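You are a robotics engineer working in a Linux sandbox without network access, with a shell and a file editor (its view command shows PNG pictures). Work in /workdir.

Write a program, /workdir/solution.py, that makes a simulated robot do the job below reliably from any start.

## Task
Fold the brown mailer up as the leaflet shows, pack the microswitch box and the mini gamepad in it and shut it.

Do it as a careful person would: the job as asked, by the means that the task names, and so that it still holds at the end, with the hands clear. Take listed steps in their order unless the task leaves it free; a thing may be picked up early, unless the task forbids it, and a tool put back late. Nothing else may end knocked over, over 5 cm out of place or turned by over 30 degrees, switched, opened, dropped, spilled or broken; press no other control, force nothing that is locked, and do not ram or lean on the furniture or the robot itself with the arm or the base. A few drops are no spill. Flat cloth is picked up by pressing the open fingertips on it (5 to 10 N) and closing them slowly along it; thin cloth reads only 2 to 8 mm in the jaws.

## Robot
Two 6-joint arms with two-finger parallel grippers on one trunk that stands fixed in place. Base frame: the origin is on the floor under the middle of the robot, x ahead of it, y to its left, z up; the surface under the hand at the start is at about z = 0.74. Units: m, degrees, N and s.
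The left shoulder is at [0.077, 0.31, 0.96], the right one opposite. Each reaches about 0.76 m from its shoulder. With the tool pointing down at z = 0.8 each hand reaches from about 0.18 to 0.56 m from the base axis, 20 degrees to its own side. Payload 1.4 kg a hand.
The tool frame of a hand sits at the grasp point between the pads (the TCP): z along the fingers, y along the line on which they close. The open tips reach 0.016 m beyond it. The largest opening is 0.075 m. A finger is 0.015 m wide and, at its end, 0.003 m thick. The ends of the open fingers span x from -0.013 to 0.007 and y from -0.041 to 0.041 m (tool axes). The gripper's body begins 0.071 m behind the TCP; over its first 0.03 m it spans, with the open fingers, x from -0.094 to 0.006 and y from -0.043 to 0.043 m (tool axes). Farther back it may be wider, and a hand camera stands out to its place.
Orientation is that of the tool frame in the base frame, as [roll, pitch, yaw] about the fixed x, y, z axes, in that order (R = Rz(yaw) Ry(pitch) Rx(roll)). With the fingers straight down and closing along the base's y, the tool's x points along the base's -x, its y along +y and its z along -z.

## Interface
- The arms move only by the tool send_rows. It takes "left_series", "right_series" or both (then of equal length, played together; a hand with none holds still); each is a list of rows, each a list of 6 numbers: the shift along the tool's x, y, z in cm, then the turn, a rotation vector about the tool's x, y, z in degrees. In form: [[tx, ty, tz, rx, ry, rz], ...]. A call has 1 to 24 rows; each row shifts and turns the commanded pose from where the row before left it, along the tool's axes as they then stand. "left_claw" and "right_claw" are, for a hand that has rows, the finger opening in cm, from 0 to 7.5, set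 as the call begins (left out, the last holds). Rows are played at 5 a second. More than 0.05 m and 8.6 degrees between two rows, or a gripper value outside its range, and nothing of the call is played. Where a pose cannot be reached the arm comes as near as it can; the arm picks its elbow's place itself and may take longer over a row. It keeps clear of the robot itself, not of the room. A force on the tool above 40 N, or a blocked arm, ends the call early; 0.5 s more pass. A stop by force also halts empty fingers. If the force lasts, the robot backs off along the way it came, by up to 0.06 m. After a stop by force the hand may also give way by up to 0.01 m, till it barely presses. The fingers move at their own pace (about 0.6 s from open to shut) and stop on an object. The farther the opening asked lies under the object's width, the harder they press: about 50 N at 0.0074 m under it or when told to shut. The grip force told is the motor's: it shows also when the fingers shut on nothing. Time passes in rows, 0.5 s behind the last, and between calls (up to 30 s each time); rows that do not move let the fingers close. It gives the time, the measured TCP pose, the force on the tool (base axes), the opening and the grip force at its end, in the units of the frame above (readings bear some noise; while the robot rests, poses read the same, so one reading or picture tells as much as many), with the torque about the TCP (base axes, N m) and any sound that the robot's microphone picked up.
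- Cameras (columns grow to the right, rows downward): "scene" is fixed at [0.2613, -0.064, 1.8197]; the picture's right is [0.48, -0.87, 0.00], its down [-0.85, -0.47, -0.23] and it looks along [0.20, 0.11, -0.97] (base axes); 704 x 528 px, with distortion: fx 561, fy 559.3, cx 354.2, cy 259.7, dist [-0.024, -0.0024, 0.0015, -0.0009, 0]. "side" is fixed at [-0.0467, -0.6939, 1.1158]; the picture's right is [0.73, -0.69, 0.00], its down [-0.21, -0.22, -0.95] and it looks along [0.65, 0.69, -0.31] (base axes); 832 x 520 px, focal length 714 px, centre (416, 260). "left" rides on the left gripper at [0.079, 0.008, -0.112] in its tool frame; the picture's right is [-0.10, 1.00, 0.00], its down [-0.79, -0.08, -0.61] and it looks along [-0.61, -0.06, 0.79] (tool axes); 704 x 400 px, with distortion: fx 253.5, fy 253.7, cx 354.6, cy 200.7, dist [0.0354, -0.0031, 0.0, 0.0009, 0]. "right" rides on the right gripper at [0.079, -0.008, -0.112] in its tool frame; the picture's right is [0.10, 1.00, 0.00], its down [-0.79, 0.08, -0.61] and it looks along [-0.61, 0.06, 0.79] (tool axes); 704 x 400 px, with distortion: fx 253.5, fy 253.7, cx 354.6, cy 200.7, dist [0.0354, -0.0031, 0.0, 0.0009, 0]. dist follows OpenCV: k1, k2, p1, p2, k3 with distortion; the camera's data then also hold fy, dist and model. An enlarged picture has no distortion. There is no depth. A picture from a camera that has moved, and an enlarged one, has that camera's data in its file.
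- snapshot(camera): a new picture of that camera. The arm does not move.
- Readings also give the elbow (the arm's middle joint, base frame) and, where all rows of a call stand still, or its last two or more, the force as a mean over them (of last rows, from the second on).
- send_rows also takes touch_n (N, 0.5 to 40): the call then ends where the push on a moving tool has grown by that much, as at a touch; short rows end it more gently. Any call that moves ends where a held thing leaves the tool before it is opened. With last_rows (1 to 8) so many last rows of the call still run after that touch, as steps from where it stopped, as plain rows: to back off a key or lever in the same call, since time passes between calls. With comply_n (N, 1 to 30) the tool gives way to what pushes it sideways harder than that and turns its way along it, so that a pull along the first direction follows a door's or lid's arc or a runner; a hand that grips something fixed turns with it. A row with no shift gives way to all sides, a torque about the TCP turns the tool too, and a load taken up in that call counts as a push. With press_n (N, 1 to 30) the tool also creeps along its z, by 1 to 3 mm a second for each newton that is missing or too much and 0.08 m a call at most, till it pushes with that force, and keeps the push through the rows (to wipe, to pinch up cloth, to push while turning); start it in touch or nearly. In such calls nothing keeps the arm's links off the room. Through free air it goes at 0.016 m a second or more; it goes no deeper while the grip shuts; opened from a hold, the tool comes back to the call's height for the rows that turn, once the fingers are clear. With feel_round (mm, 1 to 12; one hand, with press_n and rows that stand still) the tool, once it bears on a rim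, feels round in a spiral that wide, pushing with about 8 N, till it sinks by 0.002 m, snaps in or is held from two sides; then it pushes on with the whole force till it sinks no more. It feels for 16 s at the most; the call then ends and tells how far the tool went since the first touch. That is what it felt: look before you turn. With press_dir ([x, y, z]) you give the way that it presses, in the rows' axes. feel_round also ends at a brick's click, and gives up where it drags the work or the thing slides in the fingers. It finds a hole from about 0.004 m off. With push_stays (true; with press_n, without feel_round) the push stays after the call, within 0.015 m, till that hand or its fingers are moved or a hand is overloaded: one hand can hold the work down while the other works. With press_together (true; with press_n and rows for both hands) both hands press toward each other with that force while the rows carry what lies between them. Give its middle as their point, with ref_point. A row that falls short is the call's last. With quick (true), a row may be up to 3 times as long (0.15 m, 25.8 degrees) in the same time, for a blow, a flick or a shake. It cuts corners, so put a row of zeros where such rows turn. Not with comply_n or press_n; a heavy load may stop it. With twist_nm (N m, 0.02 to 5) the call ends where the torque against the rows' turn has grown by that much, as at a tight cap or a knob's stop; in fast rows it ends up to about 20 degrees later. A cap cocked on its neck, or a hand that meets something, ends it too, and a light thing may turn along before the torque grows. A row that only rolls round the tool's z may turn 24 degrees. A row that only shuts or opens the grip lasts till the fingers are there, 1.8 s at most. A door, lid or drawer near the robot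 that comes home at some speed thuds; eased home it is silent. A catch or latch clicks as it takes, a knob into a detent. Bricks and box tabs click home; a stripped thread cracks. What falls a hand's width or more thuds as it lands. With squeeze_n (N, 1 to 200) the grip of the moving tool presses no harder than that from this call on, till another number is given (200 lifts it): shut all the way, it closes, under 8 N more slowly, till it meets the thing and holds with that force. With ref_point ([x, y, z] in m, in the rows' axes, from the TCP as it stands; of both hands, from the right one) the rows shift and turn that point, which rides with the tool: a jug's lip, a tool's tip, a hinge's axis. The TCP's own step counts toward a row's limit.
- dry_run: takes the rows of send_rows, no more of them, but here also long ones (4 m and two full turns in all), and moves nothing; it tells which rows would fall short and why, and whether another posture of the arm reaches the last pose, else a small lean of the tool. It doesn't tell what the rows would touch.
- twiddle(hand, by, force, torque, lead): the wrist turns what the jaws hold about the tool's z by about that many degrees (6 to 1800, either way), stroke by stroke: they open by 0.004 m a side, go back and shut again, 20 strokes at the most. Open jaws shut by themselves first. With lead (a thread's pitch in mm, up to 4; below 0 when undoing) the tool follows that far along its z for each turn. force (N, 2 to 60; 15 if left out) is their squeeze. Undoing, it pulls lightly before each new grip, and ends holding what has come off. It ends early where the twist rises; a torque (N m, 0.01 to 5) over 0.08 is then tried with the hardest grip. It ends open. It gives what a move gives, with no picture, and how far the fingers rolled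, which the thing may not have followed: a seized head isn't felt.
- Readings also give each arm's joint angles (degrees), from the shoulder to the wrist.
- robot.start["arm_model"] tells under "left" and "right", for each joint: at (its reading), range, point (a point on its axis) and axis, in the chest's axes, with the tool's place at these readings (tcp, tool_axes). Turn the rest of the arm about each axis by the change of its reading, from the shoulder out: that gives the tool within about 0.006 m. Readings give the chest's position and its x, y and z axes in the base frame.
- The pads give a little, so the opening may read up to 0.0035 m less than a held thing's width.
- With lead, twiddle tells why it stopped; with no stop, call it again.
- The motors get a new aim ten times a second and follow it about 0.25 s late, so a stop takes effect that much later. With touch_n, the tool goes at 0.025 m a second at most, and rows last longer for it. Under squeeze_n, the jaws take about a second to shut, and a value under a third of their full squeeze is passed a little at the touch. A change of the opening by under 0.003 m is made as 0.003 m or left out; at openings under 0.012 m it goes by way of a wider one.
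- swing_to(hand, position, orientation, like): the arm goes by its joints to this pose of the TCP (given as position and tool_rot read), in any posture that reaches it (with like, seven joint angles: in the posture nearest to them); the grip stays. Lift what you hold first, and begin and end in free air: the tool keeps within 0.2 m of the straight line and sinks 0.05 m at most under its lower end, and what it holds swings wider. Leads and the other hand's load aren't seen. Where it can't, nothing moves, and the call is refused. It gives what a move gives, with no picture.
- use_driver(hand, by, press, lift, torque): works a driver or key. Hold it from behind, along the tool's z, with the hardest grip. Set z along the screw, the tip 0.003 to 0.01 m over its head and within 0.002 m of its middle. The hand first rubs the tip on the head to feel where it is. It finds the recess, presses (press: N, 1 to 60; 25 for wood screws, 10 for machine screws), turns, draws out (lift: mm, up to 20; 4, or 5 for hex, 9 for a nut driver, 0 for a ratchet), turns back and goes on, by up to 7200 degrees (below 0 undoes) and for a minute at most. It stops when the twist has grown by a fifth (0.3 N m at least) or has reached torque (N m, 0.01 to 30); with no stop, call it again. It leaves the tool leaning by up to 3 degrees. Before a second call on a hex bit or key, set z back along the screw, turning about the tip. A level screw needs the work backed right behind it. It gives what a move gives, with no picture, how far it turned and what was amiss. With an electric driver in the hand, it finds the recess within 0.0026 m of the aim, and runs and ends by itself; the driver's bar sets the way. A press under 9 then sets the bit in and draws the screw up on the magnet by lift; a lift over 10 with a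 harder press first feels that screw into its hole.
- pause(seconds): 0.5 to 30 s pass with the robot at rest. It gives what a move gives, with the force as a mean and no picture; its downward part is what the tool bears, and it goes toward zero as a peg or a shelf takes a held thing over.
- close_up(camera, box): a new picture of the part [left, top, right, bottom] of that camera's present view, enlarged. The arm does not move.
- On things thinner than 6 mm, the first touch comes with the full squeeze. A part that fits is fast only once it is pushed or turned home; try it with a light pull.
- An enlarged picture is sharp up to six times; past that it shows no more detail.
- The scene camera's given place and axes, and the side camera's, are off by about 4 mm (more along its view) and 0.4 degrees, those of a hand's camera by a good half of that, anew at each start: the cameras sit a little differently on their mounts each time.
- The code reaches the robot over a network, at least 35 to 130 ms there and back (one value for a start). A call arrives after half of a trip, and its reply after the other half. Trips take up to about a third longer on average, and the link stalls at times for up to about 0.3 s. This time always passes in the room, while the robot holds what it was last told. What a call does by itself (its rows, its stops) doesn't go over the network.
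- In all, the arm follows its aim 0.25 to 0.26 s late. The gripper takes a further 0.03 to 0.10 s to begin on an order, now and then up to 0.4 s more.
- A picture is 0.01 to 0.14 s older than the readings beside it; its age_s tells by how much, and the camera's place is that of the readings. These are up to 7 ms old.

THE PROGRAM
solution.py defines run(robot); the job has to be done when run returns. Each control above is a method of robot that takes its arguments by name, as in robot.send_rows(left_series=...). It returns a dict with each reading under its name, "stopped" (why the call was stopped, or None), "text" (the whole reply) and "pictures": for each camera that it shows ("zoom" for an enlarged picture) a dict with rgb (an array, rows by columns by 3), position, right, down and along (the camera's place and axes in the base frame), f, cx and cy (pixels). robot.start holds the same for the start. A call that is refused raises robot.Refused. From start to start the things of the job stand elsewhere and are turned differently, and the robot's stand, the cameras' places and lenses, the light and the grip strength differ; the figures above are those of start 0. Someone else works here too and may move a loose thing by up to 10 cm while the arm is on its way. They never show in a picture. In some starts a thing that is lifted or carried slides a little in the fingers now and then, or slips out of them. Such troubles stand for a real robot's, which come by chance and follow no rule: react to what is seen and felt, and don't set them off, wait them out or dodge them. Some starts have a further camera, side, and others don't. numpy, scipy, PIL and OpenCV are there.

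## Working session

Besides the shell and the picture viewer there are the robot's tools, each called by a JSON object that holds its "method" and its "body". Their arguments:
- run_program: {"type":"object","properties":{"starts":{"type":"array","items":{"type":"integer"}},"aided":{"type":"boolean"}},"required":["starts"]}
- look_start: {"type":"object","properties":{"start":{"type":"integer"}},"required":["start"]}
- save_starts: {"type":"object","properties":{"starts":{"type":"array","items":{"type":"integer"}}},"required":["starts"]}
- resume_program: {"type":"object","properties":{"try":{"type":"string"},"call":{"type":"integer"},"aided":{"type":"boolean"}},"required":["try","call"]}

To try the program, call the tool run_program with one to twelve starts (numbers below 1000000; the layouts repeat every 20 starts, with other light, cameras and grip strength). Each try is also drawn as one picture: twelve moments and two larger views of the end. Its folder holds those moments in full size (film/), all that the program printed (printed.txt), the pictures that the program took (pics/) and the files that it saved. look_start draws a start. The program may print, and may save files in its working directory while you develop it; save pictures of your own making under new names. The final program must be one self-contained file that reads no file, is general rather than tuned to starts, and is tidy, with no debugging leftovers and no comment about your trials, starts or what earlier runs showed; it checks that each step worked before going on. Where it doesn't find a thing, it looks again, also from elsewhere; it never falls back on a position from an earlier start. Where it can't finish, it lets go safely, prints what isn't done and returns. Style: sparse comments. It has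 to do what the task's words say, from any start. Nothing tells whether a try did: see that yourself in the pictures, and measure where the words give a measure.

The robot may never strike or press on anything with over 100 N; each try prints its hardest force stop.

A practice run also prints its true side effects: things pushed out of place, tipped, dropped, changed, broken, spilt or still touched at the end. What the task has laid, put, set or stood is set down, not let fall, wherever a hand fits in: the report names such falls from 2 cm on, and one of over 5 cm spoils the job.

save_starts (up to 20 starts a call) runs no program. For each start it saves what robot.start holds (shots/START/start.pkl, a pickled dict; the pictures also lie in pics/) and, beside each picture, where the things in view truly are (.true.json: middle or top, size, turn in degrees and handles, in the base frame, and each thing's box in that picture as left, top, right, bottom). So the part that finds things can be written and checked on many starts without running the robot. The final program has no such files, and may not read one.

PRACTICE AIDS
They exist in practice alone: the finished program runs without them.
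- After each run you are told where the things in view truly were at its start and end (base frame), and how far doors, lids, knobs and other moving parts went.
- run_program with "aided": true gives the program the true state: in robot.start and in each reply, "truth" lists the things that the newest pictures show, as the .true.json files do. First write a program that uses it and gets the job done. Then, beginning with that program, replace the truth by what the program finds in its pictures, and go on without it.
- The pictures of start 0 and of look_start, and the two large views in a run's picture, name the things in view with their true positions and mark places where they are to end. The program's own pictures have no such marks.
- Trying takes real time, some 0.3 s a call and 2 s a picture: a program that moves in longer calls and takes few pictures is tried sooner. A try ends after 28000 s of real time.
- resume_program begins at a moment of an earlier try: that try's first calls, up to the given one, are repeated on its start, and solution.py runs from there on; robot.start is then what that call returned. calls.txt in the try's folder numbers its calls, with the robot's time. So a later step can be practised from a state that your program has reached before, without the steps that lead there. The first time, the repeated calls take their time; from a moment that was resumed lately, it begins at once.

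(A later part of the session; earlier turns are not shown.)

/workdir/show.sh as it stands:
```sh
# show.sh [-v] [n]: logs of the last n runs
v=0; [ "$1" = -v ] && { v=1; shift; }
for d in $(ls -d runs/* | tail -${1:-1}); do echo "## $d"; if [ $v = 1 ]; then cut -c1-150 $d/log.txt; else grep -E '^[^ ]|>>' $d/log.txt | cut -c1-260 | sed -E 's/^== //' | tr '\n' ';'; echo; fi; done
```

{"method": "run_program", "body": {"starts": [33,22,26], "aided": true}}

```text
start 33: the program ran to its end; ended at 518 s after 410 calls; force stops 0; side effects: none; picture: runs/083_start33/film.png
truly, at the start (base frame, m): brown mailer middle [0.323, -0.058, 0.741], turned -99.0 degrees; microswitch box middle [0.333, -0.394, 0.748], turned 117.0 degrees; brown mailer inside top [0.327, -0.058, 0.743], turned -99.0 degrees; mini gamepad middle [0.415, 0.263, 0.748], turned -42.0 degrees; brown mailer left wall top middle [0.347, 0.091, 0.741], turned to -0.0 degrees (shut 90.0, open 0.0); brown mailer left outer wall middle [0.342, 0.059, 0.741], turned to -0.0 degrees (shut 90.0, open 0.0); brown mailer left inner wall middle [0.352, 0.123, 0.741], turned to -0.0 degrees (shut 90.0, open 0.0); brown mailer left front ear middle [0.262, 0.061, 0.741], turned to -0.0 degrees (shut 90.0, open 0.0); brown mailer left back ear middle [0.419, 0.036, 0.741], turned to 0.0 degrees (shut 90.0, open 0.0); brown mailer front wall middle [0.243, -0.045, 0.741], turned to 0.0 degrees (shut 90.0, open 0.0); brown mailer right outer wall middle [0.304, -0.174, 0.741], turned to -0.0 degrees (shut 90.0, open 0.0); brown mailer back wall middle [0.403, -0.071, 0.741], turned to -0.0 degrees (shut 90.0, open 0.0); brown mailer right wall top middle [0.299, -0.206, 0.741],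 turned to -0.0 degrees (shut 90.0, open 0.0); brown mailer right inner wall middle [0.294, -0.238, 0.741], turned to -0.0 degrees (shut 90.0, open 0.0); brown mailer right front ear middle [0.227, -0.151, 0.741], turned to -0.0 degrees (shut 90.0, open 0.0); brown mailer left lid wing middle [0.497, 0.014, 0.741], turned to 0.0 degrees (shut 90.0, open 0.0)
truly, at the end (base frame, m): brown mailer middle [0.314, 0.001, 0.741], turned -97.0 degrees; microswitch box middle [0.333, -0.394, 0.748], turned 117.0 degrees; brown mailer inside top [0.318, 0.0, 0.743], turned -97.0 degrees; mini gamepad middle [0.371, 0.327, 0.748], turned -43.0 degrees; brown mailer right inner wall middle [0.293, -0.181, 0.742], turned to 0.0 degrees (shut 90.0, open 0.0); brown mailer left inner wall middle [0.336, 0.182, 0.742], turned to 0.0 degrees (shut 90.0, open 0.0); brown mailer right wall top middle [0.297, -0.149, 0.742], turned to 0.0 degrees (shut 90.0, open 0.0); brown mailer left wall top middle [0.332, 0.151, 0.742], turned to 0.1 degrees (shut 90.0, open 0.0); brown mailer left front ear middle [0.248, 0.117, 0.742], turned to 0.0 degrees (shut 90.0, open 0.0); brown mailer right outer wall middle [0.3, -0.116, 0.741], turned to -0.0 degrees (shut 90.0, open 0.0); brown mailer left outer wall middle [0.328, 0.118, 0.741], turned to -0.0 degrees (shut 90.0, open 0.0); brown mailer right front ear middle [0.223, -0.097, 0.742], turned to 0.0 degrees (shut 90.0, open 0.0); brown mailer right back ear middle [0.381, -0.115, 0.742], turned to 0.0 degrees (shut 90.0, open 0.0); brown mailer left back ear middle [0.406, 0.098, 0.742], turned to 0.0 degrees (shut 90.0, open 0.0); brown mailer front wall middle [0.234, 0.01, 0.742], turned to 0.0 degrees (shut 90.0, open 0.0); brown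 mailer right lid wing middle [0.462, -0.116, 0.742], turned to 0.0 degrees (shut 90.0, open 0.0)
truly, parts that move: brown mailer left wall top turns from 90 (shut) to 0 (open) degrees: -0 at the start, -0 to 0.1 on the way, 0.1 at the end; brown mailer left outer wall turns from 90 (shut) to 0 (open) degrees: -0 at the start, -0 to -0 on the way, -0 at the end; brown mailer left inner wall turns from 90 (shut) to 0 (open) degrees: -0 at the start, -0 to -0 on the way, 0 at the end; brown mailer left front ear turns from 90 (shut) to 0 (open) degrees: -0 at the start, -0 to -0 on the way, 0 at the end; brown mailer left back ear turns from 90 (shut) to 0 (open) degrees: 0 at the start, 0 to 0 on the way, 0 at the end; brown mailer front wall turns from 90 (shut) to 0 (open) degrees: 0 at the start, 0 to 0 on the way, 0 at the end; brown mailer right outer wall turns from 90 (shut) to 0 (open) degrees: -0 at the start, -0 to 0.1 on the way, -0 at the end; brown mailer back wall turns from 90 (shut) to 0 (open) degrees: -0 at the start, -0 to -0 on the way, 0 at the end

start 22: the program ran to its end; ended at 329 s after 268 calls; force stops 0; side effects: mailer right side is still touched; picture: runs/083_start22/film.png
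truly, at the start (base frame, m): brown mailer middle [0.248, -0.069, 0.741], turned -105.0 degrees; microswitch box middle [0.338, -0.325, 0.748], turned -64.0 degrees; brown mailer inside top [0.252, -0.07, 0.743], turned -105.0 degrees; mini gamepad middle [0.39, 0.297, 0.748], turned 163.0 degrees; brown mailer left wall top middle [0.287, 0.076, 0.741], turned to -0.0 degrees (shut 90.0, open 0.0); brown mailer left inner wall middle [0.296, 0.107, 0.741], turned to -0.0 degrees (shut 90.0, open 0.0); brown mailer right lid wing middle [0.377, -0.206, 0.741], turned to 0.0 degrees (shut 90.0, open 0.0); brown mailer right back ear middle [0.296, -0.194, 0.741], turned to 0.0 degrees (shut 90.0, open 0.0); brown mailer left outer wall middle [0.279, 0.045, 0.741], turned to -0.0 degrees (shut 90.0, open 0.0); brown mailer left back ear middle [0.353, 0.014, 0.741], turned to 0.0 degrees (shut 90.0, open 0.0); brown mailer lid middle [0.403, -0.111, 0.741], turned to -0.0 degrees (shut 90.0, open 0.0); brown mailer back wall middle [0.326, -0.091, 0.741], turned to -0.0 degrees (shut 90.0, open 0.0); brown mailer right outer wall middle [0.217, -0.183, 0.741], turned to -0.0 degrees (shut 90.0, open 0.0); brown mailer left front ear middle [0.199, 0.055, 0.741], turned to -0.0 degrees (shut 90.0, open 0.0); brown mailer right wall top middle [0.208, -0.215, 0.741], turned to -0.0 degrees (shut 90.0, open 0.0); brown mailer left lid wing middle [0.429, -0.016, 0.741], turned to 0.0 degrees (shut 90.0, open 0.0)
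truly, at the end (base frame, m): brown mailer middle [0.302, 0.028, 0.742], turned -88.0 degrees; microswitch box middle [0.338, -0.325, 0.748], turned -64.0 degrees; brown mailer inside top [0.306, 0.028, 0.743], turned -88.0 degrees; mini gamepad middle [0.392, 0.328, 0.748], turned 163.0 degrees; brown mailer right back ear middle [0.386, -0.076, 0.742], turned to 0.4 degrees (shut 90.0, open 0.0); brown mailer left front ear middle [0.218, 0.132, 0.742], turned to 0.1 degrees (shut 90.0, open 0.0); brown mailer right outer wall middle [0.306, -0.09, 0.741], turned to -0.0 degrees (shut 90.0, open 0.0); brown mailer right wall top middle [0.308, -0.123, 0.742], turned to 0.2 degrees (shut 90.0, open 0.0); brown mailer left wall top middle [0.296, 0.179, 0.742], turned to 0.5 degrees (shut 90.0, open 0.0); brown mailer left inner wall middle [0.294, 0.211, 0.742], turned to 0.0 degrees (shut 90.0, open 0.0); brown mailer left outer wall middle [0.297, 0.146, 0.742], turned to -0.0 degrees (shut 90.0, open 0.0); brown mailer right inner wall middle [0.309, -0.154, 0.742], turned to 0.0 degrees (shut 90.0, open 0.0); brown mailer right lid wing middle [0.466, -0.064, 0.742], turned to 0.3 degrees (shut 90.0, open 0.0); brown mailer back wall middle [0.383, 0.032, 0.742], turned to 0.0 degrees (shut 90.0, open 0.0); brown mailer right front ear middle [0.227, -0.082, 0.742], turned to 0.0 degrees (shut 90.0, open 0.0); brown mailer front wall middle [0.221, 0.025, 0.742], turned to 0.1 degrees (shut 90.0, open 0.0)
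truly, parts that move: brown mailer left wall top turns from 90 (shut) to 0 (open) degrees: -0 at the start, -0 to 0.6 on the way, 0.5 at the end; brown mailer left inner wall turns from 90 (shut) to 0 (open) degrees: -0 at the start, -0 to -0 on the way, 0 at the end; brown mailer right lid wing turns from 90 (shut) to 0 (open) degrees: 0 at the start, 0 to 0.3 on the way, 0.3 at the end; brown mailer right back ear turns from 90 (shut) to 0 (open) degrees: 0 at the start, 0 to 0.4 on the way, 0.4 at the end; brown mailer left outer wall turns from 90 (shut) to 0 (open) degrees: -0 at the start, -0.1 to -0 on the way, -0 at the end; brown mailer left back ear turns from 90 (shut) to 0 (open) degrees: 0 at the start, 0 to 0.2 on the way, 0.2 at the end; brown mailer lid turns from 90 (shut) to 0 (open) degrees: -0 at the start, -0 to 0.1 on the way, 0 at the end; brown mailer back wall turns from 90 (shut) to 0 (open) degrees: -0 at the start, -0 to -0 on the way, 0 at the end

start 26: the program ran to its end; ended at 505 s after 415 calls; force stops 0; side effects: none; picture: runs/083_start26/film.png
truly, at the start (base frame, m): brown mailer middle [0.374, 0.067, 0.741], turned -66.0 degrees; microswitch box middle [0.353, -0.224, 0.748], turned -14.0 degrees; brown mailer inside top [0.377, 0.068, 0.743], turned -66.0 degrees; mini gamepad middle [0.468, 0.37, 0.748], turned -42.0 degrees; brown mailer right front ear middle [0.346, -0.064, 0.741], turned to -0.0 degrees (shut 90.0, open 0.0); brown mailer front wall middle [0.3, 0.033, 0.741], turned to 0.0 degrees (shut 90.0, open 0.0); brown mailer right outer wall middle [0.423, -0.041, 0.741], turned to -0.0 degrees (shut 90.0, open 0.0); brown mailer left inner wall middle [0.298, 0.233, 0.741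], turned to -0.0 degrees (shut 90.0, open 0.0); brown mailer left wall top middle [0.311, 0.204, 0.741], turned to -0.0 degrees (shut 90.0, open 0.0); brown mailer right wall top middle [0.436, -0.071, 0.741], turned to -0.0 degrees (shut 90.0, open 0.0); brown mailer left outer wall middle [0.325, 0.174, 0.741], turned to -0.0 degrees (shut 90.0, open 0.0); brown mailer left back ear middle [0.402, 0.197, 0.741], turned to 0.0 degrees (shut 90.0, open 0.0); brown mailer right inner wall middle [0.449, -0.1, 0.741], turned to -0.0 degrees (shut 90.0, open 0.0); brown mailer left front ear middle [0.257, 0.131, 0.741], turned to -0.0 degrees (shut 90.0, open 0.0); brown mailer right back ear middle [0.491, 0.002, 0.741], turned to 0.0 degrees (shut 90.0, open 0.0); brown mailer left lid wing middle [0.479, 0.223, 0.741], turned to 0.0 degrees (shut 90.0, open 0.0)
truly, at the end (base frame, m): brown mailer middle [0.319, 0.003, 0.742], turned -82.0 degrees; microswitch box middle [0.369, -0.306, 0.748], turned -23.0 degrees; brown mailer inside top [0.323, 0.004, 0.743], turned -82.0 degrees; mini gamepad middle [0.468, 0.37, 0.748], turned -42.0 degrees; brown mailer left inner wall middle [0.294, 0.184, 0.742], turned to 0.0 degrees (shut 90.0, open 0.0); brown mailer right inner wall middle [0.343, -0.178, 0.742], turned to 0.0 degrees (shut 90.0, open 0.0); brown mailer left wall top middle [0.299, 0.153, 0.742], turned to 0.1 degrees (shut 90.0, open 0.0); brown mailer right wall top middle [0.339, -0.146, 0.742], turned to 0.1 degrees (shut 90.0, open 0.0); brown mailer right front ear middle [0.254, -0.114, 0.742], turned to 0.0 degrees (shut 90.0, open 0.0); brown mailer left outer wall middle [0.303, 0.12, 0.742], turned to -0.0 degrees (shut 90.0, open 0.0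); brown mailer right outer wall middle [0.335, -0.114, 0.742], turned to -0.0 degrees (shut 90.0, open 0.0); brown mailer left front ear middle [0.226, 0.099, 0.742], turned to 0.0 degrees (shut 90.0, open 0.0); brown mailer left back ear middle [0.383, 0.12, 0.742], turned to 0.0 degrees (shut 90.0, open 0.0); brown mailer right back ear middle [0.412, -0.093, 0.742], turned to 0.0 degrees (shut 90.0, open 0.0); brown mailer front wall middle [0.239, -0.008, 0.742], turned to 0.0 degrees (shut 90.0, open 0.0); brown mailer left lid wing middle [0.465, 0.122, 0.742], turned to 0.0 degrees (shut 90.0, open 0.0)
truly, parts that move: brown mailer right front ear turns from 90 (shut) to 0 (open) degrees: -0 at the start, -0 to 0.1 on the way, 0 at the end; brown mailer front wall turns from 90 (shut) to 0 (open) degrees: 0 at the start, 0 to 0.1 on the way, 0 at the end; brown mailer right outer wall turns from 90 (shut) to 0 (open) degrees: -0 at the start, -0 to -0 on the way, -0 at the end; brown mailer left inner wall turns from 90 (shut) to 0 (open) degrees: -0 at the start, -0 to -0 on the way, 0 at the end; brown mailer left wall top turns from 90 (shut) to 0 (open) degrees: -0 at the start, -0 to 0.1 on the way, 0.1 at the end; brown mailer right wall top turns from 90 (shut) to 0 (open) degrees: -0 at the start, -0 to 0.1 on the way, 0.1 at the end; brown mailer left outer wall turns from 90 (shut) to 0 (open) degrees: -0 at the start, -0 to 0.1 on the way, -0 at the end; brown mailer left back ear turns from 90 (shut) to 0 (open) degrees: 0 at the start, 0 to 0 on the way, 0 at the end
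```

```bash
cd /workdir; sh show.sh 3
```

```text
## runs/083_start22
calib 10 11 [ 241.9  -70.5 -104.9] [0.7 0.8 3.5 2.  3.4 3.4 1.3 2.  1.1 1.5];shift [-6.1 -1.4  0. ];26 put_aside t17  |248 -69 -105;43 put_aside t38 ;43 PREPARE t38 ;edge 152.0 ;MISHAP the card would not go where it should [('counted', 1691), ('tip_base', 1035), ('lay_square', 1516)];MISHAP the card would not go where it should [('counted', 1691), ('tip_base', 1035), ('lay_square', 1516)];244 toward_goal*5 t290  |330 0 -94;   >> right hand out of reach, approached as far as the arm can: row 1 (row 1: the arm would meet the robot's body; short by 0.012 m and 0.0 degrees);MISHAP an arm was stopped on its way [('counted', 1691), ('tip_base', 1038), ('lift_edge', 1017)];   >> left hand out of reach, approached as far as the arm can: row 9 (row 9: the arm would meet the robot's body; short by 0.004 m and 0.0 degrees);MISHAP an arm was stopped on its way [('counted', 1691), ('toward_goal', 1514), ('drag', 1007)];   >> left hand out of reach, approached as far as the arm can: row 1 (row 1: the arm would meet the robot's body; short by 0.008 m and 2.0 degrees);MISHAP an arm was stopped on its way [('counted', 1691), ('tip_base', 1035), ('lay_square', 1516)];   >> left hand out of reach, approached as far as the arm can: row 1 (row 1: the arm would meet the robot's body; short by 0.004 m and 1.0 degrees);ERR Failed('an arm was stopped on its way') [('<lambda>', 1696), ('raise_walls', 1532), ('bring', 944), ('insist', 1692), ('insist', 938), ('back_off', 914), ('fly', 831), ('go', 827), ('together', 1662), ('together', 819), ('move', 285)];end  |302 28 -88;
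## runs/083_start26
calib 11 11 [374.4  60.4 -66.6] [0.5 2.2 2.  2.4 3.5 1.4 2.4 2.  2.3 0.9 1.9];shift [ 0.3 -7.  -1.1];MISHAP the microswitch box is not in the right hand [('counted', 1691), ('put_aside', 1323), ('pick', 1305)];49 put_aside*2 t54 ;50 put_aside t54 ;50 PREPARE t54 ;edge 192.0 ;MISHAP the card would not go where it should [('counted', 1691), ('tip_base', 1035), ('lay_square', 1516)];MISHAP the card would not go where it should [('counted', 1691), ('tip_base', 1035), ('lay_square', 1516)];MISHAP the card would not go where it should [('counted', 1691), ('tip_base', 1035), ('lay_square', 1516)];MISHAP the card would not go where it should [('counted', 1691), ('tip_base', 1035), ('lay_square', 1516)];MISHAP the card would not go where it should [('counted', 1691), ('tip_base', 1035), ('lay_square', 1516)];ERR Failed(Failed('the card would not go where it should')) [('<lambda>', 1696), ('raise_walls', 1532), ('bring', 944), ('insist', 1692), ('insist', 941)];end  |319 3 -82;
## runs/083_start33
calib 11 11 [329.6 -56.9 -98.5] [0.9 1.7 1.4 1.6 1.7 1.4 1.6 2.5 1.3 2.1 1.5];shift [5.8 1.3 0.6];28 put_aside t18  |323 -58 -99;45 put_aside t46 ;45 PREPARE t46 ;edge 100.0 ;MISHAP the card would not go where it should [('counted', 1691), ('tip_base', 1035), ('lay_square', 1516)];MISHAP the card would not go where it should [('counted', 1691), ('tip_base', 1035), ('lay_square', 1516)];MISHAP the card would not go where it should [('counted', 1691), ('tip_base', 1035), ('lay_square', 1516)];MISHAP the card would not go where it should [('counted', 1691), ('tip_base', 1035), ('lay_square', 1516)];MISHAP the card would not go where it should [('counted', 1691), ('tip_base', 1035), ('lay_square', 1516)];ERR Failed(Failed('the card would not go where it should')) [('<lambda>',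 1696), ('raise_walls', 1532), ('bring', 944), ('insist', 1692), ('insist', 941)];end  |314 1 -97;
```

```bash
cd /workdir && ls && wc -l prog/*.py
```

```text
dev
mk.py
mk.sh
pics
prog
rec.pkl
runs
shots
show.sh
solution.py
src
start0
tmp
  325 prog/1_rig.py
  103 prog/2_model.py
  354 prog/3_vision.py
  156 prog/4_hands.py
  656 prog/5_job.py
   32 prog/aided.py
   71 prog/dev.py
    3 prog/x.py
 1700 total
```

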